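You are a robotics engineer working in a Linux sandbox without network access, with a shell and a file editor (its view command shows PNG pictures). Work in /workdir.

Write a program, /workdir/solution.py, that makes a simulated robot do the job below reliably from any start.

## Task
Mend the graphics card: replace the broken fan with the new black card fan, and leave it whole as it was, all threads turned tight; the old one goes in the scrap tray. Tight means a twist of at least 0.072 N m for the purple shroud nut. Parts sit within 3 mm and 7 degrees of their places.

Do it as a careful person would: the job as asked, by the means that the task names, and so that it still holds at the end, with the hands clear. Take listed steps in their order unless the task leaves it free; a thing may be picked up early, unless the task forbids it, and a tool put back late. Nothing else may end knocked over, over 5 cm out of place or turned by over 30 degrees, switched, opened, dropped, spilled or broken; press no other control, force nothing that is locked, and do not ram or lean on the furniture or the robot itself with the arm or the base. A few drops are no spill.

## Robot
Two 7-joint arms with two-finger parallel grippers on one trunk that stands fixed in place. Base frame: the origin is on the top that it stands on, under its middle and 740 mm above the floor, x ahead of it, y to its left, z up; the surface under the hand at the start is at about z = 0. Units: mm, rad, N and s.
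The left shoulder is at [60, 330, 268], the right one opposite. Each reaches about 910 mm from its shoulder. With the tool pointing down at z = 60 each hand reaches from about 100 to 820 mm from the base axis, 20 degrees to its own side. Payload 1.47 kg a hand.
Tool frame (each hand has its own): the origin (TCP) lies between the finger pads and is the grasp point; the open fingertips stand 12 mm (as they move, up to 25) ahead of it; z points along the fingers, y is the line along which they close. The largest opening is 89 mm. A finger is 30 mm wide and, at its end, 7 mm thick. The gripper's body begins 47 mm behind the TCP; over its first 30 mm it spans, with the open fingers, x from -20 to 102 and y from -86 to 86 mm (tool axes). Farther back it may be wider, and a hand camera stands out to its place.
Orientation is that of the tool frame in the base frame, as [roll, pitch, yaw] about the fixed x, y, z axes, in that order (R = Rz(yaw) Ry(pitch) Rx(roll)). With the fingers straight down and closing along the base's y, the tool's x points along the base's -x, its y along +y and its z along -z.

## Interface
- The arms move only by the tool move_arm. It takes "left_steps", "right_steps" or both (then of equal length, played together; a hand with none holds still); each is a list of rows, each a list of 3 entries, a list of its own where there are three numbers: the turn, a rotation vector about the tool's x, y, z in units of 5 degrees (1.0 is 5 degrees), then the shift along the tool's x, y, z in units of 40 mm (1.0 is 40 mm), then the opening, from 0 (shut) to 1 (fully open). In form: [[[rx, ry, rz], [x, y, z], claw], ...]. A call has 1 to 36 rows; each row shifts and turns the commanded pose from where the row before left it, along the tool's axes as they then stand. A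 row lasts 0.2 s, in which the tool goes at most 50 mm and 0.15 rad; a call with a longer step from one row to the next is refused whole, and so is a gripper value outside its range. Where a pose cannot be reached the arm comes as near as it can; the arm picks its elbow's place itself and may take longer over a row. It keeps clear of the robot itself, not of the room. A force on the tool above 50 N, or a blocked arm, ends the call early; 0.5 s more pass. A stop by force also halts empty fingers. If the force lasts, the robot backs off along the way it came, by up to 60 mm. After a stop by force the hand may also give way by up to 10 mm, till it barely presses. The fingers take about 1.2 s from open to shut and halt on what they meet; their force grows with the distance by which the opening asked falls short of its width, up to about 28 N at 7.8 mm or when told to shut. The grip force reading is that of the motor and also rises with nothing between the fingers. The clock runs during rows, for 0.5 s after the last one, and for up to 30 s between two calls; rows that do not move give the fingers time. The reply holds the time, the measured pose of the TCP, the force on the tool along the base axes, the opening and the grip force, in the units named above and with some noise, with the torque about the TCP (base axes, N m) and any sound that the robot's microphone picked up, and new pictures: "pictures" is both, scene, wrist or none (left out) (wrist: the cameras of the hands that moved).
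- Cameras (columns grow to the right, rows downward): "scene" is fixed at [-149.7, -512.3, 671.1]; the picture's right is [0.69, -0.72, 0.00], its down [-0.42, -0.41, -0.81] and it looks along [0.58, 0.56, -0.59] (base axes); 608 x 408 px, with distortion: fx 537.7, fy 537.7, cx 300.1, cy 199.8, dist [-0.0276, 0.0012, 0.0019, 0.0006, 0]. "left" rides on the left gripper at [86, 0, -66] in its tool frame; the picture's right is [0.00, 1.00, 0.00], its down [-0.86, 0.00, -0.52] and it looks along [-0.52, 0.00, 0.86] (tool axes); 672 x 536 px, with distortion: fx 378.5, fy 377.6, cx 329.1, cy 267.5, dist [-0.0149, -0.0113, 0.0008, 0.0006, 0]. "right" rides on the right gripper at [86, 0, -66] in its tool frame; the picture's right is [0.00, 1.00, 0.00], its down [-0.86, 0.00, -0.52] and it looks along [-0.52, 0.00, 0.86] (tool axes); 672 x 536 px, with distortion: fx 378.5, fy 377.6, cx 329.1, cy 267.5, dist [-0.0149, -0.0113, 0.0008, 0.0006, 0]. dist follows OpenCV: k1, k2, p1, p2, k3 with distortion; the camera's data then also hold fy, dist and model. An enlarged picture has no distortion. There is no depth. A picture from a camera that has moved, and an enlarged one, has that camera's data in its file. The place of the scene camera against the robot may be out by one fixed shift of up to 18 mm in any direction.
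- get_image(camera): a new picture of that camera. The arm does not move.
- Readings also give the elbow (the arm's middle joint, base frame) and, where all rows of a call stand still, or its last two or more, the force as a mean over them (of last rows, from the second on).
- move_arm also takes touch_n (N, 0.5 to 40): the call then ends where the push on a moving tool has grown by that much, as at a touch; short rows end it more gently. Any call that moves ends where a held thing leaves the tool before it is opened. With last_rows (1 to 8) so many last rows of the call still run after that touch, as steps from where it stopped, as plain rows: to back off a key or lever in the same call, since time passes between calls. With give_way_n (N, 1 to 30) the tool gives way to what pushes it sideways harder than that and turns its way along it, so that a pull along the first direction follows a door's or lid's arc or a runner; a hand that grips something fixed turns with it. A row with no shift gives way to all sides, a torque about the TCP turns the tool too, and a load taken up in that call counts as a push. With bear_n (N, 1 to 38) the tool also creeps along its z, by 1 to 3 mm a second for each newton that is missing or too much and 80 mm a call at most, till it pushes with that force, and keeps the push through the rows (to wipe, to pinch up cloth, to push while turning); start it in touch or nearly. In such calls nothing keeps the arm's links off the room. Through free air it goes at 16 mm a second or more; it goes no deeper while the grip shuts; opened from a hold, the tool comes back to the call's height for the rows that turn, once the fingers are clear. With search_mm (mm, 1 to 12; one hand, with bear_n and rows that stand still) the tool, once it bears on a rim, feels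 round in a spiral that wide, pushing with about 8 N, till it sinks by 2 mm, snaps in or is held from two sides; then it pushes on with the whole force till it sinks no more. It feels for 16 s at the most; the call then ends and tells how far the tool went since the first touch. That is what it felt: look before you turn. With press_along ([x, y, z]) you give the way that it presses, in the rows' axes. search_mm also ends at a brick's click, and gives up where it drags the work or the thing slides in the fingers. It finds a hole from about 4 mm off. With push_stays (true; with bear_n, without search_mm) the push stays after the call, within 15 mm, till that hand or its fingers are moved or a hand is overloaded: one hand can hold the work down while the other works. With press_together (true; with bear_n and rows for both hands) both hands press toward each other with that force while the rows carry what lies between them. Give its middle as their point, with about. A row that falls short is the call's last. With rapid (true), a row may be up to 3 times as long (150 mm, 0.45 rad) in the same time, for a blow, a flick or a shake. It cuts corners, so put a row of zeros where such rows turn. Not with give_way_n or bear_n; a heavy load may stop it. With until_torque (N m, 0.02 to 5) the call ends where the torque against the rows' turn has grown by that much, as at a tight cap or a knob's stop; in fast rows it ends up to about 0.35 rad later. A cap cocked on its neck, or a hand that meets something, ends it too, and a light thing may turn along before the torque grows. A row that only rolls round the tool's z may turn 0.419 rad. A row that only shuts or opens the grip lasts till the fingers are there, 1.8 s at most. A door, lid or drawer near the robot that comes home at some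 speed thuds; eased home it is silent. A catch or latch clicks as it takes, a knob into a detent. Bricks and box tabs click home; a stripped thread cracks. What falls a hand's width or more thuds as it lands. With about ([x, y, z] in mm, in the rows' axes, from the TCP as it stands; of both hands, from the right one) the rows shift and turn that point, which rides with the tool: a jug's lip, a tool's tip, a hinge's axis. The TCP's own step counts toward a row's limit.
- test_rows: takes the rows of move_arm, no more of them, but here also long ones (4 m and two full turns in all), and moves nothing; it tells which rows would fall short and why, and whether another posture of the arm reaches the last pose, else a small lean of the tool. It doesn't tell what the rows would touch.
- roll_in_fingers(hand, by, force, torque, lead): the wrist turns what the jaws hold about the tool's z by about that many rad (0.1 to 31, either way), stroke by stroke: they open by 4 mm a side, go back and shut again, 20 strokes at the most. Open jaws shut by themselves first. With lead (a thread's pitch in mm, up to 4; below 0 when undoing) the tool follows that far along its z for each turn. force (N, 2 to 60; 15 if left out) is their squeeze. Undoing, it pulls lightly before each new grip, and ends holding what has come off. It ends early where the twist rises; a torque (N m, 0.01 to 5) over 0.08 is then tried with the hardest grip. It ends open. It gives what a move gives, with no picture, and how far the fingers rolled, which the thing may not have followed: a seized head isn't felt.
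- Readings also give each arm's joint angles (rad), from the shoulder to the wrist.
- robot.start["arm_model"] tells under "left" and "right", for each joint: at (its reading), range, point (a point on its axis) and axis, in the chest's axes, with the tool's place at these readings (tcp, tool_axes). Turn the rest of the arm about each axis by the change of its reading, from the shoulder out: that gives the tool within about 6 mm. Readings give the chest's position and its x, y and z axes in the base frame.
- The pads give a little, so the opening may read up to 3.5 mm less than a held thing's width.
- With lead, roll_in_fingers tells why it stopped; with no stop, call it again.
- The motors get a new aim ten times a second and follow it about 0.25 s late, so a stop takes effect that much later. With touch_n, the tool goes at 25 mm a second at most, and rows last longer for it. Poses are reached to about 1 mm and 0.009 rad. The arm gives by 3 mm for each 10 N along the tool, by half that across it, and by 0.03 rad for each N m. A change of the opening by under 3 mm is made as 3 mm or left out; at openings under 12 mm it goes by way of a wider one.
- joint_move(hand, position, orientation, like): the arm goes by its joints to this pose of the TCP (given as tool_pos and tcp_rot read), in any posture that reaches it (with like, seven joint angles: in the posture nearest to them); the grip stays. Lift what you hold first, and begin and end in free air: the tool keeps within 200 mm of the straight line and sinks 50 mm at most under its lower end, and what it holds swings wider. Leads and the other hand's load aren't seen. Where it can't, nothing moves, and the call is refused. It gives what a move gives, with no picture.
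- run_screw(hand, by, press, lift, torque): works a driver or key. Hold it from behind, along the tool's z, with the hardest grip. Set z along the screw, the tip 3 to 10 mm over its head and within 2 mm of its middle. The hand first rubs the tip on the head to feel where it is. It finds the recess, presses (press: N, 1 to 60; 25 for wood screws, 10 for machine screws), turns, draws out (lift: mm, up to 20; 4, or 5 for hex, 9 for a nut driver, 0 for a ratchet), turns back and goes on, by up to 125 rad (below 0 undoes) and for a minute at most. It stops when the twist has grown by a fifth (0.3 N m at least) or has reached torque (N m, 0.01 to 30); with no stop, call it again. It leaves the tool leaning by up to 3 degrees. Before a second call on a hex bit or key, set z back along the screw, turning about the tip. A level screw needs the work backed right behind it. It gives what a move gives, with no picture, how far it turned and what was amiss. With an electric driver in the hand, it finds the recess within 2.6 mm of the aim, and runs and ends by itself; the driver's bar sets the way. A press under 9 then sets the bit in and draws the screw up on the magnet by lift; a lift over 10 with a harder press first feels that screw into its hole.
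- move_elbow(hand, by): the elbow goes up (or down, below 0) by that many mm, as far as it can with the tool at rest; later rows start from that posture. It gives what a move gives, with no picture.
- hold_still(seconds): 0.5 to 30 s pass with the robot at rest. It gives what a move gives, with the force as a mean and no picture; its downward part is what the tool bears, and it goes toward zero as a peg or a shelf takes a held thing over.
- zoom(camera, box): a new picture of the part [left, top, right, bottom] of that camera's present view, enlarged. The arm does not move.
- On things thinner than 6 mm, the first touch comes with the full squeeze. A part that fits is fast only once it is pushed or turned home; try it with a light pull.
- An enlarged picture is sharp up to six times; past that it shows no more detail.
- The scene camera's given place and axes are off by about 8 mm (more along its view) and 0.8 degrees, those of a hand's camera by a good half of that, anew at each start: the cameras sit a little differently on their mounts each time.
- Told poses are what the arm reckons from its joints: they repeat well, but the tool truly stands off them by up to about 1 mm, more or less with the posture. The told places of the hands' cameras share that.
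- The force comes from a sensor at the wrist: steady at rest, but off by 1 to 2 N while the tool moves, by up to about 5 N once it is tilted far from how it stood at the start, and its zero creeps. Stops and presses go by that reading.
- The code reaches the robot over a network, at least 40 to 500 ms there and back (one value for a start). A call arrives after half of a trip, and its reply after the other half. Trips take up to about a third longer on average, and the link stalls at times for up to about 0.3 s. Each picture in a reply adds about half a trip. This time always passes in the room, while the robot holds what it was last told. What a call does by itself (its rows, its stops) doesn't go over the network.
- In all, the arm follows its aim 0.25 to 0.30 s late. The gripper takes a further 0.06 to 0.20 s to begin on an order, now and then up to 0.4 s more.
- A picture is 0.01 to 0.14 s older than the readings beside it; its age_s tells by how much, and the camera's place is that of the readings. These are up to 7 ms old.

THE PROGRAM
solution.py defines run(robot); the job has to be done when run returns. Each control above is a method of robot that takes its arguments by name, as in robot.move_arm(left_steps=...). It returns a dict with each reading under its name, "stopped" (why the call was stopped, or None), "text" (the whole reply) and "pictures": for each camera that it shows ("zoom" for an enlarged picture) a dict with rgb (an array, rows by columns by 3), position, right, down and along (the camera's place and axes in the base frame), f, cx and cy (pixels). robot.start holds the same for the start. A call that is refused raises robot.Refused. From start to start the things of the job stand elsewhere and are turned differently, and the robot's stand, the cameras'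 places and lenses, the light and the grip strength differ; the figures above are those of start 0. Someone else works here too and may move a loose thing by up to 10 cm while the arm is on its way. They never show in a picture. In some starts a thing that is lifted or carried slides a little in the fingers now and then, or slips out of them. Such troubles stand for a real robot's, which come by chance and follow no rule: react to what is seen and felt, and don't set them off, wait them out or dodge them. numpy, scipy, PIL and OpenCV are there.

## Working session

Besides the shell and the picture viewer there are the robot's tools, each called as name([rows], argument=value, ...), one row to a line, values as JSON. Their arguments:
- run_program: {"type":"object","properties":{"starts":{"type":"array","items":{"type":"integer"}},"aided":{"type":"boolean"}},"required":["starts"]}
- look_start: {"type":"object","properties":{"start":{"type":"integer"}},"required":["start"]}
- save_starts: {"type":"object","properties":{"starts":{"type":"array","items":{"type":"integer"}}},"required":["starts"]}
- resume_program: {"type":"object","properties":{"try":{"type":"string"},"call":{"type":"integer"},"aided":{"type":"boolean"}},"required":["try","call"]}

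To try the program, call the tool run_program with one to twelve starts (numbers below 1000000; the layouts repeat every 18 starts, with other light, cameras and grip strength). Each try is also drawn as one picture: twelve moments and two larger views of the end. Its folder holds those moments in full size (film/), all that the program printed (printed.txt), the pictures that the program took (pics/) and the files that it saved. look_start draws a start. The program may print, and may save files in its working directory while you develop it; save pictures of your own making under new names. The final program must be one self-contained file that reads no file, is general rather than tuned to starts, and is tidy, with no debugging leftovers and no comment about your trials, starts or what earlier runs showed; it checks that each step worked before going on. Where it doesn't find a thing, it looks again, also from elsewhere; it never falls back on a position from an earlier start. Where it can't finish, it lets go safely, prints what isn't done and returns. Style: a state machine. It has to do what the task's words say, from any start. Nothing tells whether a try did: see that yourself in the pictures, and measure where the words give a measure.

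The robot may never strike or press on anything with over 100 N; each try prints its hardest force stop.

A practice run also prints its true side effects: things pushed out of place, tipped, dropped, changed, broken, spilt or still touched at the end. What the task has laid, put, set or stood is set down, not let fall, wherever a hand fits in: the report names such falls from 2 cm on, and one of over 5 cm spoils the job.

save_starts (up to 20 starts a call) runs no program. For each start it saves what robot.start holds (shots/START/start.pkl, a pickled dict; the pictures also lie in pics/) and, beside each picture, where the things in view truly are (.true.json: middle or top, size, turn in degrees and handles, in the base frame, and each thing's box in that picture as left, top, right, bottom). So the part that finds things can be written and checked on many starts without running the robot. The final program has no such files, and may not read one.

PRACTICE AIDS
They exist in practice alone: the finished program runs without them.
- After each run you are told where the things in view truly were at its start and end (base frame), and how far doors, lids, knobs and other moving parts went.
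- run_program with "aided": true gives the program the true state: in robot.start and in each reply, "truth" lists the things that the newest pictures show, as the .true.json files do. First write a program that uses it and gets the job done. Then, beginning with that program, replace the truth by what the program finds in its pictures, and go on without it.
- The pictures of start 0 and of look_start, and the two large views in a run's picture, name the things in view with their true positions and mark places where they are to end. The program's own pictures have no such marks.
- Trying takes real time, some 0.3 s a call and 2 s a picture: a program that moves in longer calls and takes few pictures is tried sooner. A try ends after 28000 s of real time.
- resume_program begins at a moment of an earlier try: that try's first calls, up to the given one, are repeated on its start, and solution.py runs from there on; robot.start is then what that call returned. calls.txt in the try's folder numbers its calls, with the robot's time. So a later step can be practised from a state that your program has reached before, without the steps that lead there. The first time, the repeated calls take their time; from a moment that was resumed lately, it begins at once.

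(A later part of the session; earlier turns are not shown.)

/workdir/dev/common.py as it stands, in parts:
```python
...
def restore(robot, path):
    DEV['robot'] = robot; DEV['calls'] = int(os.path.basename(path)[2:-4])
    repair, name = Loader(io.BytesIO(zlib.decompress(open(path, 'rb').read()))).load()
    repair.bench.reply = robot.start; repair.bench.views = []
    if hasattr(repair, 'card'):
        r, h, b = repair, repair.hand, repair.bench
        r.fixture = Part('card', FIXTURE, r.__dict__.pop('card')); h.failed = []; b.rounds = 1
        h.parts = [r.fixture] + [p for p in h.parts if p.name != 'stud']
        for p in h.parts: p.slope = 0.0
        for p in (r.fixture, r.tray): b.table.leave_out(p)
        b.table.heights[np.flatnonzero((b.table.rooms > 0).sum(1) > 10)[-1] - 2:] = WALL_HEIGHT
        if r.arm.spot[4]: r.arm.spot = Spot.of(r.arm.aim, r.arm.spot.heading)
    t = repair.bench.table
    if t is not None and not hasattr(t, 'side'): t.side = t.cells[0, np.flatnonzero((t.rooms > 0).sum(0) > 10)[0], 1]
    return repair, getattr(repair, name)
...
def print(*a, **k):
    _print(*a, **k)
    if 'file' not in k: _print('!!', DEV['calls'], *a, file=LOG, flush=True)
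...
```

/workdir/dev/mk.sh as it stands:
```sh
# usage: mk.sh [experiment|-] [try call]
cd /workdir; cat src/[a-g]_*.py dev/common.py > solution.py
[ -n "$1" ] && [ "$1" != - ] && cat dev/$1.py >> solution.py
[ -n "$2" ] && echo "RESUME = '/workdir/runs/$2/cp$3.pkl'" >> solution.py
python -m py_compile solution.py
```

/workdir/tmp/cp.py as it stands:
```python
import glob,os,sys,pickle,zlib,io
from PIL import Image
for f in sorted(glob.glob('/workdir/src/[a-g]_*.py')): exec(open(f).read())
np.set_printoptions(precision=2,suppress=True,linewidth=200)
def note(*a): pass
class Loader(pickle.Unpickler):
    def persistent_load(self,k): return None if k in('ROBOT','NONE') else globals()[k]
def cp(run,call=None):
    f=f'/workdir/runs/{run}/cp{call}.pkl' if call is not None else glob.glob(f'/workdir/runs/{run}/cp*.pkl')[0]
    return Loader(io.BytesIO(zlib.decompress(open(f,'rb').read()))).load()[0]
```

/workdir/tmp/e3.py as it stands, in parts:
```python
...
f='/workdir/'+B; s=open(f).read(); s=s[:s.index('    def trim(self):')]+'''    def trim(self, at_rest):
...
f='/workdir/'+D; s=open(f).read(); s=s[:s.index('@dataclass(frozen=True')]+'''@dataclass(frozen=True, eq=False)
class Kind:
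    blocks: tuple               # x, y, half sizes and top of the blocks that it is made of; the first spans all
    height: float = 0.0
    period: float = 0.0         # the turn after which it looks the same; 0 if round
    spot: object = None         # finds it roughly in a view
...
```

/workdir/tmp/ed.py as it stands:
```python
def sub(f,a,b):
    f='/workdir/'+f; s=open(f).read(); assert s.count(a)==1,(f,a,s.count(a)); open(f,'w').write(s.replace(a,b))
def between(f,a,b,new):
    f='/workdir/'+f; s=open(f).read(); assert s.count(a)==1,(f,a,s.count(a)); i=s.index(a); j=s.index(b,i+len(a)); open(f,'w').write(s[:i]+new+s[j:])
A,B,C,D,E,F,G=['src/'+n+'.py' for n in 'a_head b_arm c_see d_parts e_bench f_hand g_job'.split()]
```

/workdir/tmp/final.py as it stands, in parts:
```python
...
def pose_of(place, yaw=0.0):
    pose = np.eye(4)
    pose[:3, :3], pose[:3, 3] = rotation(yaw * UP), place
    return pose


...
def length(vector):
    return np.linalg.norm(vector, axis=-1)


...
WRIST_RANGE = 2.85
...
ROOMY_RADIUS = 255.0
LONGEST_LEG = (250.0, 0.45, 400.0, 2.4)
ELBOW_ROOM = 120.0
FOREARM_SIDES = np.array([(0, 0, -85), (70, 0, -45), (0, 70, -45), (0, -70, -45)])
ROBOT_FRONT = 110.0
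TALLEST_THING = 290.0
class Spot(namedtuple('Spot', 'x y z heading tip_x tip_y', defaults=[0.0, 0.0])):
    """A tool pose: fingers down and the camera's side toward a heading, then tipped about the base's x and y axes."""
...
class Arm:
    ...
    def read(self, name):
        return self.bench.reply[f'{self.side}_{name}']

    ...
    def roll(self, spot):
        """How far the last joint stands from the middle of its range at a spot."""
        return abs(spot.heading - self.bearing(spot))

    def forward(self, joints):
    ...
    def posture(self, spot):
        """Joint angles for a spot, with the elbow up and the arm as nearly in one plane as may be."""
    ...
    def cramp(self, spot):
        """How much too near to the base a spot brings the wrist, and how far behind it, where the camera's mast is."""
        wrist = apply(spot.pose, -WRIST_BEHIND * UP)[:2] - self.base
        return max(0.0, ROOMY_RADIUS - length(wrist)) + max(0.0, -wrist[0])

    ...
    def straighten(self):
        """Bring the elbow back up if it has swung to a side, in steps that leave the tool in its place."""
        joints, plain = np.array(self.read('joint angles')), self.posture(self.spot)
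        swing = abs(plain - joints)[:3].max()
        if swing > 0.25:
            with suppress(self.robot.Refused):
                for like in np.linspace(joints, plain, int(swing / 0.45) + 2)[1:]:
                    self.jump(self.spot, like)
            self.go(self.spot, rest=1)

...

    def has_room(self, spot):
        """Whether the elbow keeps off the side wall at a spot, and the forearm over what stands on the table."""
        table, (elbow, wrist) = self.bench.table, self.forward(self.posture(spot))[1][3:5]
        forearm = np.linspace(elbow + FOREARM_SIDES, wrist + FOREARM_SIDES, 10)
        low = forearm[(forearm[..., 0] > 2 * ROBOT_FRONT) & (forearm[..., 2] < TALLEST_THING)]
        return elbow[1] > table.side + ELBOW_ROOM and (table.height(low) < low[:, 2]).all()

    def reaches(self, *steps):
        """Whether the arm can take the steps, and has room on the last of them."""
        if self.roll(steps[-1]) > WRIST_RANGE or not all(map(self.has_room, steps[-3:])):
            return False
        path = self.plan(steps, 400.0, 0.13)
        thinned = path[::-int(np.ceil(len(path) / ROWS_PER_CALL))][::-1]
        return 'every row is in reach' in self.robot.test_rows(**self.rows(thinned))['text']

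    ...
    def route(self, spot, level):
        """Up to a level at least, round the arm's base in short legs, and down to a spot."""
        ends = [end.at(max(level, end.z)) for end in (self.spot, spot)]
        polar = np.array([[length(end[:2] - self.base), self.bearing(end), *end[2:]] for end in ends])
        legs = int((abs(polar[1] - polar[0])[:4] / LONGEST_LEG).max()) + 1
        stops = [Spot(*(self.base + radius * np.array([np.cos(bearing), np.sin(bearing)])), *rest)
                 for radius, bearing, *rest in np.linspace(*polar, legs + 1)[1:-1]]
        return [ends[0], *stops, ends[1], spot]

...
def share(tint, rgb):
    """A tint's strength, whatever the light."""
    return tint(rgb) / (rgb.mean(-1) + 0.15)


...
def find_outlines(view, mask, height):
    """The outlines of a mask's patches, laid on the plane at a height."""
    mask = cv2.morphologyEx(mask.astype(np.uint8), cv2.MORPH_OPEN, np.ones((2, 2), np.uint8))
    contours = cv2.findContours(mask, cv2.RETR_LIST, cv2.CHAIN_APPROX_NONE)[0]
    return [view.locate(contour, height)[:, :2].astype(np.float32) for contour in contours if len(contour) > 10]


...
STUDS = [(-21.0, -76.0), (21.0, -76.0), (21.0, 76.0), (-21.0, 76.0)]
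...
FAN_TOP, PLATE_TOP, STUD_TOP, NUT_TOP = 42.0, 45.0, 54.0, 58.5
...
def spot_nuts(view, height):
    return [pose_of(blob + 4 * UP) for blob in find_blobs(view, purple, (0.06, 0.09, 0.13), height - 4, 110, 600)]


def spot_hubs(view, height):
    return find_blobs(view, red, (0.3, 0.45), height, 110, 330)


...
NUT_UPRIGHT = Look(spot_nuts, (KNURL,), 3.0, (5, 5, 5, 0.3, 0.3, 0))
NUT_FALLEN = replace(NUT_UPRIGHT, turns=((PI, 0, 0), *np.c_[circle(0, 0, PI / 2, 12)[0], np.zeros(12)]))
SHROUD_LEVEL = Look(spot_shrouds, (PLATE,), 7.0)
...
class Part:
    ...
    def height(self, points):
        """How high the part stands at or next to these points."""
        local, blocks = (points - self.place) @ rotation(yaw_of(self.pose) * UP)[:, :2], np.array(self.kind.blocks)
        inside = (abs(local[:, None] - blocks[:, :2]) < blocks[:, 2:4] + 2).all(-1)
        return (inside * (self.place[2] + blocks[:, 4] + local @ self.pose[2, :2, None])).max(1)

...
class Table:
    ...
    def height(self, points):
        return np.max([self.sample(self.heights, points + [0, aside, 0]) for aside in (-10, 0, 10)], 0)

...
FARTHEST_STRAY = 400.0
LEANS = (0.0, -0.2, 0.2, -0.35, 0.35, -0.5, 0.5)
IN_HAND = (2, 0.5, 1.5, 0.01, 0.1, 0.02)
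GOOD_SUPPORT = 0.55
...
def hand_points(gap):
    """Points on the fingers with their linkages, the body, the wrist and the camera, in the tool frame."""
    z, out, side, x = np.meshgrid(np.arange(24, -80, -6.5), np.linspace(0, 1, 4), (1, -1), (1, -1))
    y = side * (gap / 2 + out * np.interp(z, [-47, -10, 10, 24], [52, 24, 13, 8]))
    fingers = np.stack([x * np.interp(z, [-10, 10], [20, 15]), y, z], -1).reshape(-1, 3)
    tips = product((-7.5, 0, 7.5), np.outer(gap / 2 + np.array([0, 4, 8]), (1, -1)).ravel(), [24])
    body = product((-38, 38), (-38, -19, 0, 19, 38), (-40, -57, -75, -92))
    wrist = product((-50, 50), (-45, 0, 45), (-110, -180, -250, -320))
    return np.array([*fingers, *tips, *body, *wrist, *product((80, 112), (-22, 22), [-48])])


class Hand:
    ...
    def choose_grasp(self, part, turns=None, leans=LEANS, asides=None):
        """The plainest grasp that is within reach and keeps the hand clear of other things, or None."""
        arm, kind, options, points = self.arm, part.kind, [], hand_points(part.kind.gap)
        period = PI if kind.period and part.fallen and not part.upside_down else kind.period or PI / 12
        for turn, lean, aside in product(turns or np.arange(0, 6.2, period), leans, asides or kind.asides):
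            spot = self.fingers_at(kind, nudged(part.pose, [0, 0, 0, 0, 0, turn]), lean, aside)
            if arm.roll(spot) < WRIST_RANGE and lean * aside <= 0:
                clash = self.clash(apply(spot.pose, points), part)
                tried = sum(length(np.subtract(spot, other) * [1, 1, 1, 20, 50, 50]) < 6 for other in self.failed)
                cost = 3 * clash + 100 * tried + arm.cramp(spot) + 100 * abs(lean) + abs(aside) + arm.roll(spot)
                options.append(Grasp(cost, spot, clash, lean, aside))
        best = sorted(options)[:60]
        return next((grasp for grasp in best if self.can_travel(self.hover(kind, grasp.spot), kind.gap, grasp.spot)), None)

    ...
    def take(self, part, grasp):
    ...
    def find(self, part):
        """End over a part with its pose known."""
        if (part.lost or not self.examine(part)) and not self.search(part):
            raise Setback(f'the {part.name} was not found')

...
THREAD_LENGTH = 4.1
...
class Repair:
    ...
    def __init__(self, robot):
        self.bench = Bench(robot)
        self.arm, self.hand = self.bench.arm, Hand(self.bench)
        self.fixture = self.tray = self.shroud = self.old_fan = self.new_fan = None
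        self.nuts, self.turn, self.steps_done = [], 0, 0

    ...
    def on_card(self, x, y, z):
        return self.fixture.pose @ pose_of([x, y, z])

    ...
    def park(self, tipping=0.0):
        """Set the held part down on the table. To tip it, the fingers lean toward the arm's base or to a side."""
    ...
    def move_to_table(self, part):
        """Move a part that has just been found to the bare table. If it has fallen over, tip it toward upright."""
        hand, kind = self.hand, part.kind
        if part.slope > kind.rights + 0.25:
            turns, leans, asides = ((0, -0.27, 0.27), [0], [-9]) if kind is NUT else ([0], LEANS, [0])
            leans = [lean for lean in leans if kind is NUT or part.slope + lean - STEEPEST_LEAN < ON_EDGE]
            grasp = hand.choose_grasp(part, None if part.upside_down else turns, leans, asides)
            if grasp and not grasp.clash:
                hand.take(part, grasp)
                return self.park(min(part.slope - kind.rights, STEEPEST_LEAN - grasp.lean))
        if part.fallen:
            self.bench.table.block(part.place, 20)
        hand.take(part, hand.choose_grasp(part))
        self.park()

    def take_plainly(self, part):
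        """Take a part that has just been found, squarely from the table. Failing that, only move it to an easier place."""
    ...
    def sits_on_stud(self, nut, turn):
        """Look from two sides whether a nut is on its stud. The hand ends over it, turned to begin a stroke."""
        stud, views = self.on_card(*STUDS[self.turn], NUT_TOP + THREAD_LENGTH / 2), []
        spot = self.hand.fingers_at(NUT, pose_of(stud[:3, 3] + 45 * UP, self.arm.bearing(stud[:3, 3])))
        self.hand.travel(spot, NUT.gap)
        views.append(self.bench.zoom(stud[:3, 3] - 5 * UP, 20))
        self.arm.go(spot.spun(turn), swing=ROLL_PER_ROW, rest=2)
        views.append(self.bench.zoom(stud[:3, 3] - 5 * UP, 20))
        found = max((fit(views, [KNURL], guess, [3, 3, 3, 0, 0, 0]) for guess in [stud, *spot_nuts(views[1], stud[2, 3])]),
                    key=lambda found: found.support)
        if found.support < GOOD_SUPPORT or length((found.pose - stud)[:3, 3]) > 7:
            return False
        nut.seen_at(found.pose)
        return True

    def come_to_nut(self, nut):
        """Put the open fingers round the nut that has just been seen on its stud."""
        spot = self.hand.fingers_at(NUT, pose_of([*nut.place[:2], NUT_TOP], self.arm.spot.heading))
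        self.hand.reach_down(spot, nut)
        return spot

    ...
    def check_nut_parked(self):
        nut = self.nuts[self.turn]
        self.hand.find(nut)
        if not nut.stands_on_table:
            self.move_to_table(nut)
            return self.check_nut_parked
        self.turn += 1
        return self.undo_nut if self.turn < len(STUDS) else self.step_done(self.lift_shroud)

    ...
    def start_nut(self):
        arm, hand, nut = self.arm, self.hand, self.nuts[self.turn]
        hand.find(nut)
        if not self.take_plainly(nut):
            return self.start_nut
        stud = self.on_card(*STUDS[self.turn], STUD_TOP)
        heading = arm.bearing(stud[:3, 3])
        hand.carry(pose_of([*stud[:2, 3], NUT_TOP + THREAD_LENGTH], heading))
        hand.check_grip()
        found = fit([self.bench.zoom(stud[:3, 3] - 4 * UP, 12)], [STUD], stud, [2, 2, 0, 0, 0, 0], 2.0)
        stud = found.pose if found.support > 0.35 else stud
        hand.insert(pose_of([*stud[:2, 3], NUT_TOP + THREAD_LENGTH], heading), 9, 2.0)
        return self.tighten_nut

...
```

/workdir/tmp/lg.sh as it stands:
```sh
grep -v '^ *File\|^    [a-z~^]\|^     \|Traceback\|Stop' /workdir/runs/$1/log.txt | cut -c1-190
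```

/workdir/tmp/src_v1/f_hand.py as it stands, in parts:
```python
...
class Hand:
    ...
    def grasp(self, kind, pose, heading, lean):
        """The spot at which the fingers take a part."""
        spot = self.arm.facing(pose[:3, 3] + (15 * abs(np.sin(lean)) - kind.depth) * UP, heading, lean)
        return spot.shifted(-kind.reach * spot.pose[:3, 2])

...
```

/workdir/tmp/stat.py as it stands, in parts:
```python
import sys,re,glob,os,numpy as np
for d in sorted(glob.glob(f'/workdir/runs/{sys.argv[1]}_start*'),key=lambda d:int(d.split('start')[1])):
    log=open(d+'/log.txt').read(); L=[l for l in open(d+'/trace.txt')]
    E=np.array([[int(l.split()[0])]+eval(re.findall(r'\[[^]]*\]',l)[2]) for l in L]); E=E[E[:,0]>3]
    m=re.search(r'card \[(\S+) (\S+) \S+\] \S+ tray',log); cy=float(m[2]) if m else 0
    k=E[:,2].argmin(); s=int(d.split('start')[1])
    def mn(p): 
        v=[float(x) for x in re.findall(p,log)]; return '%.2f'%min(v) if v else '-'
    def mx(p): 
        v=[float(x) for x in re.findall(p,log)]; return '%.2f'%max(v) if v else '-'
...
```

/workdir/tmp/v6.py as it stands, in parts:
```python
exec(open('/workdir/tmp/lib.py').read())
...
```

```bash
cd /workdir; for c in $(grep "STOP" runs/049_start295/log.txt | grep "blocked\|limit" | awk '{print $1}'); do grep -B1 "^$c " runs/049_start295/trace.txt | cut -c1-165; done; grep -B3 "limit" runs/049_start295/log.txt | cut -c1-120 | head -5; sh tmp/lg.sh 049_start292 | grep -v elbow | sed 's/ off \[[^]]*\]//' | cut -c1-110 | sed -n '/== undo_nut turn 2/,$p' | grep -v "tug\|lowered\|on stud" | head -44; grep -B4 -A3 "sight nut" runs/049_start309/log.txt | grep -c xx; grep "!!" runs/049_start309/log.txt | grep -v slipped
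```

```text
640 move_arm 1098.1 [341.8, -84.8, 399.7] [0.557, 0.052, -0.04, 1.494, 0.295, 2.056, -2.545] [119.0, -296.0, 558.1] 88.4 [0.15, 0.14, 0.55] [-0.02, -0.04, 0.02]
654 move_arm 1113.7 [257.3, -154.6, 137.6] [0.984, -1.061, -0.747, 3.112, -0.421, 0.709, -1.026] [-41.9, -546.8, 444.9] 28.4 [0.97, -1.37, 0.06] [-0.05, 0.11, 0.06]
656 move_arm 1116.2 [257.6, -154.6, 137.8] [0.984, -1.061, -0.747, 3.11, -0.421, 0.709, -1.026] [-41.0, -546.9, 444.9] 36.4 [0.72, 0.2, 0.63] [-0.08, 0.13, 0.07]
657 move_arm 1118.2 [257.4, -156.6, 142.9] [0.949, -1.054, -0.665, 3.101, -0.337, 0.731, -1.061] [-50.0, -539.2, 449.0] 36.4 [1.1, -0.8, -0.3] [0.04, 0.13, 0.08]
984 joint_move 1471.3 [268.4, -111.0, 76.2] [2.847, 1.731, -1.545, 3.152, -0.935, -1.07, 0.752] [-201.1, -195.9, 220.0] 27.5 [1.5, 2.6, 4.1] [-0.06, 0.15, 0.01]
985 joint_move 1473.0 [268.9, -99.5, 63.6] [2.752, 1.431, -1.595, 3.107, -0.939, -0.909, 0.737] [-188.0, -171.0, 310.1] 30.4 [0.7, 0.4, 0.8] [-0.05, 0.12, 0.0]
1091 move_arm 1590.5 [285.9, -152.1, 98.6] [0.703, -0.646, -0.246, 3.157, -1.295, 0.215, 1.492] [-35.0, -426.8, 532.9] 27.5 [-0.19, -0.14, 0.75] [-0.01, 0.04, 0.03]
1093 move_arm 1593.7 [291.1, -151.0, 157.4] [1.103, -1.063, -0.51, 3.128, -1.091, 0.721, 1.279] [-22.0, -550.9, 449.8] 27.5 [0.0, -0.5, 0.8] [0.03, 0.05, 0.06]
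1347 move_arm 1866.6 [361.1, -181.3, 99.4] [0.476, -0.054, -0.293, 2.534, 0.574, 0.981, -2.555] [97.0, -328.1, 563.0] 28.4 [-0.29, -0.17, 1.02] [-0.04, -0.08, -0.01]
1349 move_arm 1873.2 [366.7, -185.6, 106.1] [1.674, -0.873, -1.515, 2.524, -0.457, 0.956, -2.475] [135.1, -545.9, 459.1] 28.4 [-0.2, 0.0, 0.8] [-0.06, -0.06, 0.01]
   968 sight shroud 1 [325.12 -80.71 6.92] off [-6.62 58.14 -7.08] tilt 0.962 support 0.327
   968 lead shroud [341.45 -96.83 15.00]
   979 elbow 3.309 [-203.9, -194.9, 290.9] [0.42 0.04 -0.12]
   985 STOP stopped (right hand): the force on the tool passed its limit at 58 N (the readings are from after the stop);
!! 985 fit_shroud: stopped (right hand): the force on the tool passed its limit at 58 N (the readings are from after the
== undo_nut turn 2 call 189 t 361.9
   224 grip [0.00 0.04 14.50] opening 15.200 spot [300.44 -24.53 79.39 3.20 -0.00 0.00]
   225 park nut [175.00 -25.00 13.50] [175.00 -25.00 28.00 1.21 -0.00 0.00]
   227 DROP nut [230.20 -24.70 94.20]
!! 229 undo_nut: the nut slipped out of the fingers
== undo_nut turn 2 call 231 t 465.5
== check_nut_parked turn 2 call 238 t 475.9
   251 lead nut [175.95 -48.39 13.50]
   263 sight nut 0 [175.79 -49.08 14.09] tilt 0.085 support 0.412
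   263 sight nut 1 [170.41 -53.50 8.27] tilt 1.522 support 1.000
   269 sight nut 0 [175.37 -49.69 12.88] tilt 0.078 support 0.395
   269 sight nut 1 [170.11 -53.94 7.02] tilt 1.541 support 1.000
   274 grip [0.01 0.03 15.23] opening 17.900 spot [174.94 -49.23 28.07 1.30 0.00 -0.00]
   275 park nut [175.00 20.00 13.95] [175.01 19.98 29.18 -1.15 0.00 0.00]
== check_nut_parked turn 2 call 285 t 549.2
   292 sight nut 0 [174.20 18.86 10.59] tilt 0.030 support 0.396
   292 sight nut 1 [174.87 26.51 7.62] tilt 1.624 support 0.973
   296 grip [-8.84 -0.15 13.96] opening 16.800 spot [177.46 28.19 29.24 1.20 -0.00 -0.00]
   297 park nut [185.29 38.74 12.41] [178.69 43.99 26.62 -0.67 -0.68 -0.86]
== check_nut_parked turn 2 call 304 t 595.5
   311 sight nut 0 [188.70 36.17 13.19] tilt 0.012 support 0.993
== undo_nut turn 3 call 311 t 608.6
   343 grip [-0.03 0.05 14.50] opening 15.200 spot [258.41 -24.51 79.39 3.29 -0.00 0.00]
   344 park nut [160.00 95.00 13.50] [160.00 95.00 28.00 1.34 0.00 -0.00]
   346 DROP nut [179.60 71.10 94.20]
!! 348 undo_nut: the nut slipped out of the fingers
== undo_nut turn 3 call 350 t 709.4
== check_nut_parked turn 3 call 356 t 717.8
!! 399 check_nut_parked: the nut was not found
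== check_nut_parked turn 3 call 401 t 754.8
!! 443 check_nut_parked: the nut was not found
== check_nut_parked turn 3 call 445 t 786.0
!! 487 check_nut_parked: the nut was not found
== check_nut_parked turn 3 call 489 t 816.5
!! 528 check_nut_parked: the nut was not found
== check_nut_parked turn 3 call 530 t 845.7
!! 572 check_nut_parked: the nut was not found
== check_nut_parked turn 3 call 574 t 876.6
!! 616 check_nut_parked: the nut was not found
== check_nut_parked turn 3 call 618 t 906.7
!! 657 check_nut_parked: the nut was not found
== check_nut_parked turn 3 call 659 t 936.5
!! 701 check_nut_parked: the nut was not found
== check_nut_parked turn 3 call 703 t 967.1
0
!! 1197 The card is mended.
```

```bash
cd /workdir; python tmp/stat.py 044 | cut -c1-32 | tr '\n' ';'; echo; python tmp/stat.py 047 | cut -c1-32| tr '\n' ';'; echo; python tmp/stat.py 049 | cut -c1-32| tr '\n' ';'; echo; awk '$1>=32 && $1<=50' runs/046_start249/trace.txt | cut -c1-135; cat > tmp/t23.py <<'EOF'
exec(open('/workdir/tmp/cp.py').read())
import re
R=[]
for d in sorted(glob.glob('/workdir/runs/04[4679]_start*')):
    run=os.path.basename(d); last=max(int(f[2:-4]) for f in os.listdir(d) if f.startswith('cp'))
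    if last<200: continue
    r=cp(run,last); log=open(d+'/log.txt').read()
    for m in re.findall(r'spot \[([^]]*)\]',log)+re.findall(r'park [a-z ]+ \[[^]]*\] \[([^]]*)\]',log):
        s=Spot(*map(float,m.split()))
        if s.lean<0.15: continue
        j=r.arm.posture(s); T,p,_=r.arm.forward(j)
        R.append([s.lean,abs(j[2]),j[3],abs(j[4]),p[3][2],length((T-s.pose)[:3,3])])
R=np.array(R); print(len(R)); print(np.percentile(R,[0,5,50,95,100],0)); print(np.sort(R[:,0]).round(2))
EOF
python tmp/t23.py
```

```text
217 L1 wall 86@660 minz 500 scat;218 L2 wall 90@378 minz 474 scat;220 L4 wall 116@465 minz 506 sca;221 L5 wall 98@650 minz 477 scat;222 L6 wall 47@512 minz 472 scat;223 L7 wall 122@37 minz 491 scat;225 L9 wall 139@586 minz 475 sca;226 L10 wall 116@10 minz 451 sca;228 L12 wall 117@503 minz 509 sc;229 L13 wall 244@459 minz 521 sc;231 L15 wall 24@98 minz 515 scat;232 L16 wall 128@531 minz 514 sc;
271 L1 wall 90@989 minz 408 scat;273 L3 wall 61@986 minz 487 scat;275 L5 wall 4@128 minz 277 scat ;276 L6 wall 53@43 minz 336 scat ;279 L9 wall 161@675 minz 479 sca;282 L12 wall 134@928 minz 363 sc;285 L15 wall 46@37 minz 308 scat;286 L16 wall 32@506 minz 416 sca;
290 L2 wall 52@962 minz 474 scat;292 L4 wall 174@517 minz 457 sca;294 L6 wall 54@43 minz 304 scat ;295 L7 wall 16@758 minz 220 scat;298 L10 wall 114@486 minz 358 sc;301 L13 wall 206@621 minz 469 sc;309 L3 wall 64@761 minz 394 scat;
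32 move_arm 57.5 [230.0, -13.5, 191.0] [0.883, -0.335, 0.182, 2.485, 0.077, 0.988, 2.234] [22.2, -361.0, 562.0] 88.8 [-0.29, -0.26, 0.3
36 move_arm 64.0 [139.9, -73.9, 148.0] [1.253, -0.525, -0.15, 2.758, 0.176, 1.019, 0.469] [36.0, -429.1, 548.1] 64.1 [-0.1, 0.1, 0.1] [
37 move_arm 68.9 [80.1, -154.5, 101.6] [1.513, -0.841, -0.686, 3.047, -0.066, 1.068, -1.225] [82.1, -523.0, 494.1] 64.1 [0.01, 0.05, 0.
38 joint_move 70.1 [80.0, -154.7, 101.2] [1.326, -0.756, -0.438, 3.046, 0.145, 1.073, -1.391] [41.9, -497.1, 514.1] 64.1 [-0.1, 0.0, 0.
39 joint_move 71.4 [80.0, -154.1, 101.7] [1.155, -0.714, -0.222, 3.039, 0.304, 1.101, -1.515] [9.1, -474.9, 522.9] 64.1 [0.0, 0.0, 0.1]
40 move_arm 72.7 [79.9, -154.2, 101.6] [1.155, -0.714, -0.223, 3.039, 0.302, 1.101, -1.515] [9.1, -474.9, 522.9] 64.1 [-0.03, 0.04, 0.0
42 move_arm 76.6 [80.2, -154.6, 101.3] [1.299, -0.744, -0.407, 3.044, 0.175, 1.077, -2.215] [35.9, -491.9, 515.9] 64.1 [0.04, 0.03, 0.0
44 move_arm 81.8 [137.9, -129.3, 113.2] [1.042, -0.668, -0.037, 2.955, 0.222, 0.998, -1.164] [-9.0, -452.1, 530.0] 26.0 [-0.2, 0.1, 0.1
45 move_arm 85.5 [208.7, -124.7, 120.0] [0.707, -0.648, 0.269, 2.922, 0.213, 0.862, -0.162] [-53.1, -408.0, 532.1] 26.0 [-0.14, 0.01, 0
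46 joint_move 86.8 [208.7, -124.6, 120.4] [0.927, -0.63, 0.019, 2.925, 0.016, 0.848, -0.014] [-19.0, -434.0, 536.1] 26.0 [-0.1, -0.1, 0
47 move_arm 88.0 [208.9, -124.6, 120.5] [0.925, -0.63, 0.021, 2.923, 0.016, 0.848, -0.014] [-19.0, -434.0, 536.1] 26.0 [-0.16, -0.02, 0
49 move_arm 91.0 [209.0, -124.3, 119.8] [0.482, -0.698, 0.518, 2.908, 0.414, 0.908, 1.984] [-88.1, -378.0, 521.6] 26.0 [-0.36, 0.0, 0.0
134
[[  0.15   0.     0.95   0.   311.63   0.  ]
 [  0.2    0.     1.13   0.01 342.29   0.  ]
 [  0.5    0.09   2.37   0.24 530.67   0.  ]
 [  1.1    0.36   3.01   0.57 565.31   0.  ]
 [  1.11   1.08   3.15   0.77 565.7    0.  ]]
[0.15 0.18 0.2  0.2  0.2  0.2  0.2  0.2  0.2  0.2  0.2  0.2  0.2  0.2  0.2  0.2  0.2  0.2  0.2  0.2  0.2  0.2  0.2  0.21 0.21 0.21 0.23 0.25 0.27 0.27 0.31 0.34 0.34 0.34 0.34 0.35 0.35 0.35 0.35
 0.35 0.35 0.35 0.35 0.35 0.35 0.35 0.35 0.35 0.35 0.35 0.35 0.36 0.36 0.36 0.39 0.4  0.41 0.43 0.44 0.47 0.48 0.49 0.5  0.5  0.5  0.5  0.5  0.5  0.5  0.5  0.5  0.5  0.5  0.5  0.5  0.5  0.5  0.5
 0.5  0.5  0.55 0.75 0.87 1.05 1.05 1.06 1.06 1.06 1.07 1.07 1.07 1.07 1.08 1.08 1.09 1.09 1.09 1.09 1.1  1.1  1.1  1.1  1.1  1.1  1.1  1.1  1.1  1.1  1.1  1.1  1.1  1.1  1.1  1.1  1.1  1.1  1.1
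 1.1  1.1  1.1  1.1  1.1  1.1  1.1  1.1  1.1  1.1  1.1  1.1  1.1  1.1  1.1  1.1  1.11]
```

```bash
cd /workdir; cat > tmp/e1.py <<'EOF'
from ed import *
# shorter legs, plain postures only
sub(B,'LONGEST_LEG = (250.0, 0.45, 400.0, 2.4)\n','LONGEST_LEG = (250.0, 0.45, 400.0, 1.3, 0.55, 0.55)\nPLAIN_TWIST = 0.8\n')
sub(B,'(abs(polar[1] - polar[0])[:4] / LONGEST_LEG)','(abs(polar[1] - polar[0]) / LONGEST_LEG)')
sub(B,'        if swing > 0.25:\n','        if swing > 0.25 and abs(plain[2]) < PLAIN_TWIST:\n')
between(B,'    def has_room(self, spot):','    def reaches(','''    def has_room(self, spot):
        """Whether a spot has a plain posture, with the elbow off the side wall and the forearm over all on the table."""
        table, joints = self.bench.table, self.posture(spot)
        elbow, wrist = self.forward(joints)[1][3:5]
        forearm = np.linspace(elbow + FOREARM_SIDES, wrist + FOREARM_SIDES, 10)
        low = forearm[(forearm[..., 0] > 2 * ROBOT_FRONT) & (forearm[..., 2] < TALLEST_THING)]
        return abs(joints[2]) < PLAIN_TWIST and elbow[1] > table.side + ELBOW_ROOM and all(table.height(low) < low[:, 2])

''')
# steep parts
sub(F,'LEANS = (0.0, -0.2, 0.2, -0.35, 0.35, -0.5, 0.5)\n','LEANS = (0.0, -0.2, 0.2, -0.35, 0.35, -0.5, 0.5, 0.8, 1.1)\nSTEEPEST_GRASP = 0.65\n')
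sub(F,'if arm.roll(spot) < WRIST_RANGE and lean * aside <= 0:','if arm.roll(spot) < WRIST_RANGE and spot.lean < STEEPEST_GRASP and lean * aside <= 0:')
sub(F,'arm.cramp(spot) + 100 * abs(lean) + abs(aside)','arm.cramp(spot) + 60 * abs(lean) + 40 * spot.lean + abs(aside)')
sub(F,'''    """Points on the fingers with their linkages, the body, the wrist and the camera, in the tool frame."""''','''    """Points on the fingers, on the way that their tips close, on the body, the wrist and the camera, in the tool frame."""''')
sub(F,'tips = product((-7.5, 0, 7.5), np.outer(gap / 2 + np.array([0, 4, 8]), (1, -1)).ravel(), [24])','tips = product(np.linspace(-15, 15, 5), np.outer(gap / 2 + np.arange(-8, 9, 4), (1, -1)).ravel(), [24])')
sub(G,'''        hand.take(part, hand.choose_grasp(part))
        self.park()
''','''        grasp = hand.choose_grasp(part)
        hand.take(part, grasp)
        self.park(min(0.5 - grasp.lean, 0))
''')
# a nut that lands on a stud
sub(G,'self.nuts, self.turn, self.steps_done = [], 0, 0','self.nuts, self.studs, self.turn, self.steps_done = [], list(STUDS), 0, 0')
sub(G,'self.on_card(*STUDS[self.turn], NUT_TOP + THREAD_LENGTH / 2)','self.on_card(*self.studs[self.turn], NUT_TOP + THREAD_LENGTH / 2)')
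sub(G,'self.on_card(*STUDS[self.turn], STUD_TOP)','self.on_card(*self.studs[self.turn], STUD_TOP)')
sub(G,'''    def come_to_nut(self, nut):''','''    def caught_by_stud(self, nut):
        """Whether a nut that has just been found has come to sit on a stud. That stud's turn is then now."""
        for k, stud in enumerate(self.studs):
            if length(self.on_card(*stud, NUT_TOP + THREAD_LENGTH / 2)[:3, 3] - nut.place) < 5:
                self.studs[k], self.studs[self.turn] = self.studs[self.turn], stud
                return True
        return False

    def come_to_nut(self, nut):''')
sub(G,'''        self.hand.find(nut)
        if not nut.stands_on_table:''','''        self.hand.find(nut)
        if self.caught_by_stud(nut):
            return self.undo_nut
        if not nut.stands_on_table:''')
sub(G,'''        hand.find(nut)
        if not self.take_plainly(nut):''','''        hand.find(nut)
        if self.caught_by_stud(nut):
            return self.tighten_nut
        if not self.take_plainly(nut):''')
# touching nuts
sub(D,'''def spot_hubs(view, height):''','''def spot_stray_nuts(view, height):
    """Nuts on their own, and both ends of purple patches that are as long as two."""
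    nuts = spot_nuts(view, height)
    for outline in find_outlines(view, share(purple, view.rgb) > 0.07, height - 6):
        corners = cv2.boxPoints(cv2.minAreaRect(outline))
        across, along = sorted(corners[1:3] - corners[:2], key=length)
        if 12 < length(across) < 32 and 27 < length(along) < 48:
            nuts += [pose_of([*corners.mean(0) + way * along / 4, height]) for way in (1, -1)]
    return nuts


def spot_hubs(view, height):''')
sub(D,'NUT_FALLEN = replace(NUT_UPRIGHT, turns=','NUT_FALLEN = replace(NUT_UPRIGHT, spot=spot_stray_nuts, turns=')
EOF
cd tmp && python e1.py && cd .. && sh dev/mk.sh e_stop 049_start292 356
```

```text
(no output)
```

resume_program(try="049_start292", call=356)

```text
start 292: the program ran to its end; ended at 1542 s after 733 calls; force stops 0; side effects: none; picture: runs/050_start292/film.png
truly, at the start (base frame, mm): black card fan middle [280.0, -64.0, 36.0], turned -90.0 degrees; black card fan middle [347.0, -311.0, 6.0], turned 37.0 degrees; white fan shroud middle [280.0, -100.0, 45.0], turned -90.0 degrees; purple shroud nut middle [259.0, -24.0, 52.0], turned -90.0 degrees; purple shroud nut middle [301.0, -24.0, 52.0], turned -90.0 degrees; purple shroud nut middle [259.0, -176.0, 52.0], turned -90.0 degrees; purple shroud nut middle [301.0, -176.0, 52.0], turned -90.0 degrees; broken fan middle [280.0, -136.0, 36.0], turned -90.0 degrees; scrap tray top [265.0, 130.0, 4.0], turned -90.0 degrees; graphics card leaflet middle [563.0, -144.0, 133.0], turned -85.0 degrees; twin fan card middle [280.0, -100.0, 34.0], turned -90.0 degrees; scrap tray middle [265.0, 130.0, 12.0], turned -90.0 degrees; blue controller card middle [340.0, 363.0, 36.0], turned -90.0 degrees; yellow backup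 module middle [230.0, 345.0, 20.0], turned -90.0 degrees
truly, at the end (base frame, mm): black card fan middle [280.0, -64.0, 36.0], turned -90.0 degrees; black card fan middle [347.0, -311.0, 6.0], turned 37.0 degrees; white fan shroud middle [280.0, -100.0, 45.0], turned -90.0 degrees; purple shroud nut middle [194.0, 49.0, 7.0], turned -26.0 degrees; purple shroud nut middle [188.0, 36.0, 7.0], turned -103.0 degrees; purple shroud nut middle [173.0, -85.0, 7.0], turned 4.0 degrees; purple shroud nut middle [364.0, -202.0, 7.0], turned -12.0 degrees; broken fan middle [280.0, -136.0, 36.0], turned -90.0 degrees; scrap tray middle [265.0, 130.0, 12.0], turned -90.0 degrees; twin fan card middle [280.0, -100.0, 34.0], turned -90.0 degrees; yellow backup module middle [230.0, 345.0, 20.0], turned -90.0 degrees; blue controller card middle [340.0, 363.0, 36.0], turned -90.0 degrees; black cage fan middle [185.0, 415.0, 22.0], turned -90.0 degrees; black cage fan middle [240.0, 415.0, 22.0], turned -90.0 degrees; white air filter middle [315.0, 460.0, 35.0], turned -90.0 degrees; graphics card leaflet middle [563.0, -144.0, 133.0], turned -85.0 degrees
check_nut_parked: the nut was not found
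check_nut_parked: the nut was not found
check_nut_parked: the nut was not found
check_nut_parked: the nut was not found
check_nut_parked: the nut was not found
check_nut_parked: the nut was not found
check_nut_parked: the nut was not found
check_nut_parked: the nut was not found
check_nut_parked: the nut was not found
EXCEPTION AttributeError("'Repair' object has no attribute 'studs'")
```

```bash
cd /workdir; sh tmp/lg.sh 050_start292 | grep -v elbow | cut -c1-130 | head -30; sh dev/mk.sh e_stop 049_start295 583
```

```text
== check_nut_parked turn 3 call 356 t 718.0
   369 lead nut [194.07 50.75 13.50]
   378 sight nut 0 [195.52 51.10 15.11] off [1.45 0.35 1.61] tilt 0.187 support 0.451
   378 sight nut 1 [190.99 43.33 5.92] off [-3.08 -7.42 -7.58] tilt 1.879 support 0.441
   397 lead nut [195.76 44.92 26.50]
   404 sight nut 1 [190.39 43.44 7.79] off [-5.37 -1.49 -18.71] tilt 1.524 support 0.902
   410 sight nut 0 [194.22 51.16 14.70] off [0.83 1.69 0.48] tilt 0.163 support 0.483
   410 sight nut 1 [191.07 43.41 5.72] off [-2.32 -6.07 -8.50] tilt 1.897 support 0.476
   423 lead nut [193.01 47.50 13.50]
   430 sight nut 0 [193.50 51.48 14.66] off [0.49 3.98 1.16] tilt 0.224 support 0.500
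   430 sight nut 1 [191.39 43.82 6.84] off [-1.62 -3.69 -6.66] tilt 1.870 support 0.479
!! 430 check_nut_parked: the nut was not found
== check_nut_parked turn 3 call 432 t 807.9
   445 lead nut [194.36 50.16 13.50]
   452 sight nut 0 [195.56 51.63 15.73] off [1.20 1.46 2.23] tilt 0.203 support 0.438
   452 sight nut 1 [191.13 44.07 7.62] off [-3.23 -6.09 -5.88] tilt 1.761 support 0.548
   470 lead nut [188.68 44.79 26.50]
   477 sight nut 1 [190.53 43.21 7.72] off [1.85 -1.58 -18.78] tilt 1.526 support 0.904
   483 sight nut 0 [194.42 51.67 15.25] off [0.86 2.44 1.08] tilt 0.171 support 0.479
   483 sight nut 1 [191.22 43.57 5.78] off [-2.34 -5.66 -8.39] tilt 1.894 support 0.507
   496 lead nut [192.83 47.06 13.50]
   503 sight nut 0 [193.45 51.70 14.77] off [0.62 4.64 1.27] tilt 0.215 support 0.500
   503 sight nut 1 [191.19 43.74 6.61] off [-1.64 -3.32 -6.89] tilt 1.859 support 0.473
!! 503 check_nut_parked: the nut was not found
== check_nut_parked turn 3 call 505 t 892.1
   518 lead nut [193.90 49.91 13.50]
   525 sight nut 0 [196.06 51.17 15.50] off [2.16 1.26 2.00] tilt 0.242 support 0.490
   525 sight nut 1 [191.11 43.41 5.53] off [-2.79 -6.50 -7.97] tilt 1.930 support 0.451
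   544 lead nut [191.74 48.40 13.50]
   553 sight nut 0 [193.30 51.00 14.25] off [1.56 2.60 0.75] tilt 0.218 support 0.510
```

resume_program(try="049_start295", call=583)

```text
start 295: the program ran to its end; ended at 1262 s after 141 calls; force stops 0; side effects: none; picture: runs/051_start295/film.png
truly, at the start (base frame, mm): black card fan middle [280.0, -14.0, 36.0], turned -90.0 degrees; black card fan middle [139.0, -147.0, 6.0], turned 42.0 degrees; white fan shroud middle [280.0, -50.0, 45.0], turned -90.0 degrees; purple shroud nut middle [259.0, 26.0, 52.0], turned -90.0 degrees; purple shroud nut middle [301.0, 26.0, 52.0], turned -90.0 degrees; purple shroud nut middle [259.0, -126.0, 52.0], turned -90.0 degrees; purple shroud nut middle [301.0, -126.0, 52.0], turned -90.0 degrees; broken fan middle [280.0, -86.0, 36.0], turned -90.0 degrees; scrap tray top [265.0, 180.0, 4.0], turned -90.0 degrees; scrap tray middle [265.0, 180.0, 12.0], turned -90.0 degrees; graphics card leaflet middle [505.0, -20.0, 133.0], turned -89.0 degrees; twin fan card middle [280.0, -50.0, 34.0], turned -90.0 degrees; blue controller card middle [340.0, 413.0, 36.0], turned -90.0 degrees; yellow backup module middle [230.0, 395.0, 20.0], turned -90.0 degrees; black cage fan middle [240.0, 465.0, 22.0], turned -90.0 degrees
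truly, at the end (base frame, mm): black card fan middle [280.0, -14.0, 36.0], turned -90.0 degrees; black card fan middle [280.0, -86.0, 36.0], turned 90.0 degrees; white fan shroud middle [280.0, -50.0, 45.0], turned -90.0 degrees; purple shroud nut middle [174.0, 5.0, 7.0], turned 13.0 degrees; purple shroud nut middle [175.0, 65.0, 7.0], turned -1.0 degrees; purple shroud nut middle [201.0, -88.0, 7.0], turned 24.0 degrees; purple shroud nut middle [310.0, -220.0, 7.0], turned -30.0 degrees; broken fan middle [272.0, 174.0, 10.0], turned -83.0 degrees; scrap tray top [265.0, 180.0, 4.0], turned -90.0 degrees; twin fan card middle [280.0, -50.0, 34.0], turned -90.0 degrees; graphics card leaflet middle [505.0, -20.0, 133.0], turned -89.0 degrees; scrap tray middle [265.0, 180.0, 12.0], turned -90.0 degrees
fit_shroud: the shroud slipped out of the fingers
EXCEPTION Stop()
```

```bash
cd /workdir; sh tmp/lg.sh 051_start295 | grep -v elbow | cut -c1-130 | head -40
```

```text
== fit_shroud turn 0 call 583 t 1041.6
   596 lead shroud [328.06 -69.43 15.00]
   606 sight shroud 0 [324.28 -72.11 35.38] off [-3.78 -2.68 20.38] tilt 0.921 support 0.895
   612 sight shroud 0 [324.30 -72.36 36.04] off [0.02 -0.25 0.66] tilt 0.922 support 0.935
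   612 miss 66.630
   617 grip [-13.48 -0.06 31.27] opening 12.100 spot [331.81 -72.95 70.04 -0.07 -0.01 -0.18]
   618 park shroud [325.01 -282.82 24.63] [325.00 -279.66 58.53 -1.57 -0.50 -0.00]
   624 lowered [0.05 1.10 1.16] [-0.30 0.30 0.90]
== fit_shroud turn 0 call 626 t 1108.7
   636 sight shroud 0 [325.39 -269.47 10.55] off [0.33 12.25 -15.24] tilt 0.028 support 0.988
   642 sight shroud 0 [325.33 -269.55 10.79] off [-0.06 -0.07 0.24] tilt 0.010 support 0.931
   642 miss 334.059
   646 grip [0.09 0.08 26.51] opening 12.100 spot [325.36 -269.28 37.78 1.57 -0.01 0.00]
   649 STOP stopped in row 8 (right hand): the held thing left the tool; the commanded pose is now the measured one [281.2, -49.9,
!! 649 fit_shroud: the shroud slipped out of the fingers
== fit_shroud turn 0 call 651 t 1148.1
   664 lead shroud [286.02 -56.98 40.00]
   671 sight shroud 0 [301.14 -64.79 47.32] off [15.12 -7.81 7.32] tilt 0.356 support 0.937
   677 sight shroud 0 [301.04 -64.88 47.55] off [-0.10 -0.10 0.23] tilt 0.352 support 0.922
   677 miss 46.583
   684 grip [-0.17 -0.01 26.52] opening 12.100 spot [310.35 -65.01 72.89 -0.25 0.00 0.35]
   685 park shroud [325.00 -280.00 10.00] [325.00 -279.89 36.52 1.57 0.00 0.00]
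   693 lowered [0.40 0.24 1.58] [0.50 -0.10 1.10]
== fit_shroud turn 0 call 695 t 1219.3
   701 sight shroud 0 [325.95 -279.39 10.84] off [0.55 0.38 -0.74] tilt 0.022 support 0.930
   701 miss 343.314
   705 grip [0.81 -0.17 26.35] opening 12.100 spot [326.07 -278.81 37.83 1.57 -0.02 0.00]
   713 slid shroud [0.03 0.01 -0.11] [-0.00 -0.01 -0.00] support 0.829
   716 lowered [0.14 0.23 0.64] [0.50 -0.10 1.50]
== fit_shroud turn 0 call 718 t 1255.1
   724 sight shroud 0 [280.48 -50.21 45.26] off [-0.22 0.03 -0.37] tilt 0.020 support 0.865
   724 sight shroud 1 [280.48 -50.21 45.26] off [-0.22 0.03 -0.37] tilt 0.020 support 0.865
   724 miss 0.958
== start_nut turn 0 call 724 t 1262.2
```

```bash
cd /workdir; cat tmp/lib.py | cut -c1-200; python tmp/v6.py 050_start292 378 404
```

```text
import pickle,json,glob,sys
from PIL import Image
for f in ('a_head','b_arm','c_see','d_parts'): exec(open(f'/workdir/src/{f}.py').read())
np.set_printoptions(precision=2,suppress=True,linewidth=200)
def load(p):
    d=json.load(open(p+'.json')); d['rgb']=np.array(Image.open(p+'.png').convert('RGB')); return d
def draw(view,items,k=1,crop=None):
    im=np.clip(view.rgb*150,0,255).astype(np.uint8); im=cv2.resize(im,None,fx=k,fy=k,interpolation=cv2.INTER_CUBIC)
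    for shape,pose in items:
        for u in view.project(apply(pose,shape.edges(apply(np.linalg.inv(pose),view.eye))[:,0])):
            cv2.circle(im,tuple(int(round(a)) for a in (u+.5)*k-.5),1,(0,255,0),-1)
    return im
def sheet(ims,cols,out='/workdir/tmp/a.png',scale=1):
    h=max(i.shape[0] for i in ims); w=max(i.shape[1] for i in ims)
    W=np.zeros((h*-(-len(ims)//cols),w*cols,3),np.uint8)
    for k,i in enumerate(ims): W[k//cols*h:k//cols*h+i.shape[0],k%cols*w:k%cols*w+i.shape[1]]=i
    if scale!=1: W=cv2.resize(W,None,fx=scale,fy=scale,interpolation=cv2.INTER_AREA)
    Image.fromarray(W).save(out)
import zlib,io,os
def cal_of(run):
    class Any:
        def __init__(s,*a,**k): pass
    class Ld(pickle.Unpickler):
        def persistent_load(s,k): return None if k in('ROBOT','NONE') else globals().get(k,Any)
    f=max(glob.glob(f'/workdir/runs/{run}/cp*.pkl'),key=lambda p:int(os.path.basename(p)[2:-4]))
    r,_=Ld(io.BytesIO(zlib.decompress(open(f,'rb').read()))).load(); return r.bench.mount,r.bench.gains
def pics_of(run): return sorted((p[:-4] for p in glob.glob(f'/workdir/runs/{run}/pics/*.png') if not os.path.basename(p).startswith('000')),key=lambda p:int(os.path.basename(p).split('_')[0]))
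def fits_of(run):
    f=open(f'/workdir/runs/{run}/fits.pkl','rb'); out=[]; P=pics_of(run)
    while 1:
        try: r=pickle.load(f)
        except EOFError: return out
        r['files']=[P[k-1] for k in r['pics']]; r['run']=run; out.append(r)
def views_of(r): return [View(load(p),*r['cal']) for p in r['files']]
def shapes_of(r): return [globals()[n] for n in r['shapes']]
def rv(p): return Rotation.from_matrix(p[:3,:3]).as_rotvec()
```

View /workdir/tmp/a.png

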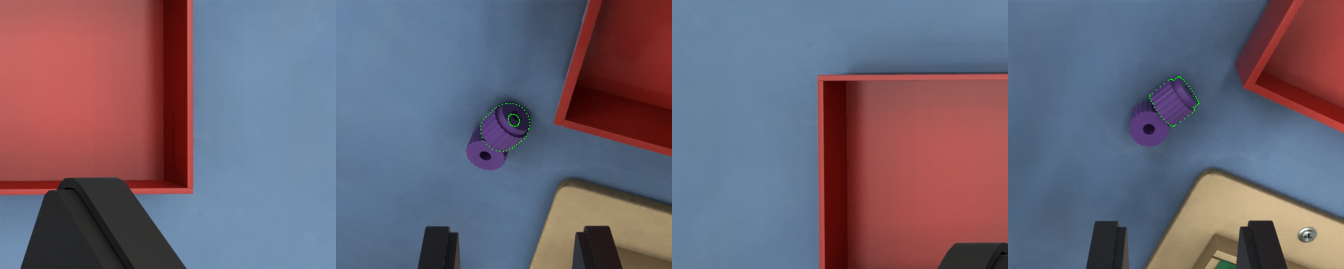

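```bash
cd /workdir; grep "sight nut 1" runs/0{35,36,37,38,39,40,41,42,43,44,46,47,49}_start*/log.txt | awk '$NF<0.62' | sed 's/runs.//; s/.log.txt: *//; s/ off \[[^]]*\]//; s/sight nut 1//' | awk '{print $NF, $0}' | sort -n | cut -d' ' -f2- | awk '{ if ($NF<0.2) n++; else print } END {print n, "under 0.2"}'
```

```text
047_start286321  [209.69 -15.23 7.98] tilt 1.428 support 0.540
5 under 0.2
```

```bash
cd /workdir; cat > tmp/e1.py <<'EOF'
from ed import *
sub(D,'NUT_FALLEN = replace(NUT_UPRIGHT, spot=spot_stray_nuts, turns=','NUT_FALLEN = replace(NUT_UPRIGHT, spot=spot_stray_nuts, support=0.38,\n                     turns=')
sub('dev/common.py',"    t = repair.bench.table\n","    t = repair.bench.table; repair.__dict__.setdefault('studs', list(STUDS))\n")
EOF
cd tmp && python e1.py && cd .. && sh dev/mk.sh e_stop 049_start292 356
```

```text
(no output)
```

resume_program(try="049_start292", call=356)

```text
start 292: the program ran to its end; ended at 963 s after 133 calls; force stops 0; side effects: none; picture: runs/052_start292/film.png
truly, at the start (base frame, mm): black card fan middle [280.0, -64.0, 36.0], turned -90.0 degrees; black card fan middle [347.0, -311.0, 6.0], turned 37.0 degrees; white fan shroud middle [280.0, -100.0, 45.0], turned -90.0 degrees; purple shroud nut middle [259.0, -24.0, 52.0], turned -90.0 degrees; purple shroud nut middle [301.0, -24.0, 52.0], turned -90.0 degrees; purple shroud nut middle [259.0, -176.0, 52.0], turned -90.0 degrees; purple shroud nut middle [301.0, -176.0, 52.0], turned -90.0 degrees; broken fan middle [280.0, -136.0, 36.0], turned -90.0 degrees; scrap tray top [265.0, 130.0, 4.0], turned -90.0 degrees; graphics card leaflet middle [563.0, -144.0, 133.0], turned -85.0 degrees; twin fan card middle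 [280.0, -100.0, 34.0], turned -90.0 degrees; scrap tray middle [265.0, 130.0, 12.0], turned -90.0 degrees; blue controller card middle [340.0, 363.0, 36.0], turned -90.0 degrees; yellow backup module middle [230.0, 345.0, 20.0], turned -90.0 degrees
truly, at the end (base frame, mm): black card fan middle [280.0, -64.0, 36.0], turned -90.0 degrees; white fan shroud middle [280.0, -100.0, 45.0], turned -90.0 degrees; purple shroud nut middle [164.0, 126.0, 7.0], turned -15.0 degrees; purple shroud nut middle [188.0, 36.0, 7.0], turned -102.0 degrees; purple shroud nut middle [173.0, -85.0, 7.0], turned 4.0 degrees; purple shroud nut middle [364.0, -202.0, 7.0], turned -12.0 degrees; scrap tray top [265.0, 130.0, 4.0], turned -90.0 degrees; scrap tray middle [265.0, 130.0, 12.0], turned -90.0 degrees; yellow backup module middle [230.0, 345.0, 20.0], turned -90.0 degrees; twin fan card middle [280.0, -100.0, 34.0], turned -90.0 degrees; black cage fan middle [185.0, 415.0, 22.0], turned -90.0 degrees; blue controller card middle [340.0, 363.0, 36.0], turned -90.0 degrees; black cage fan middle [240.0, 415.0, 22.0], turned -90.0 degrees; white air filter middle [315.0, 460.0, 35.0], turned -90.0 degrees; black cage fan middle [185.0, 490.0, 22.0], turned -90.0 degrees; black cage fan middle [240.0, 490.0, 22.0], turned -90.0 degrees
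check_nut_parked: the nut slipped out of the fingers
EXCEPTION Stop()
```

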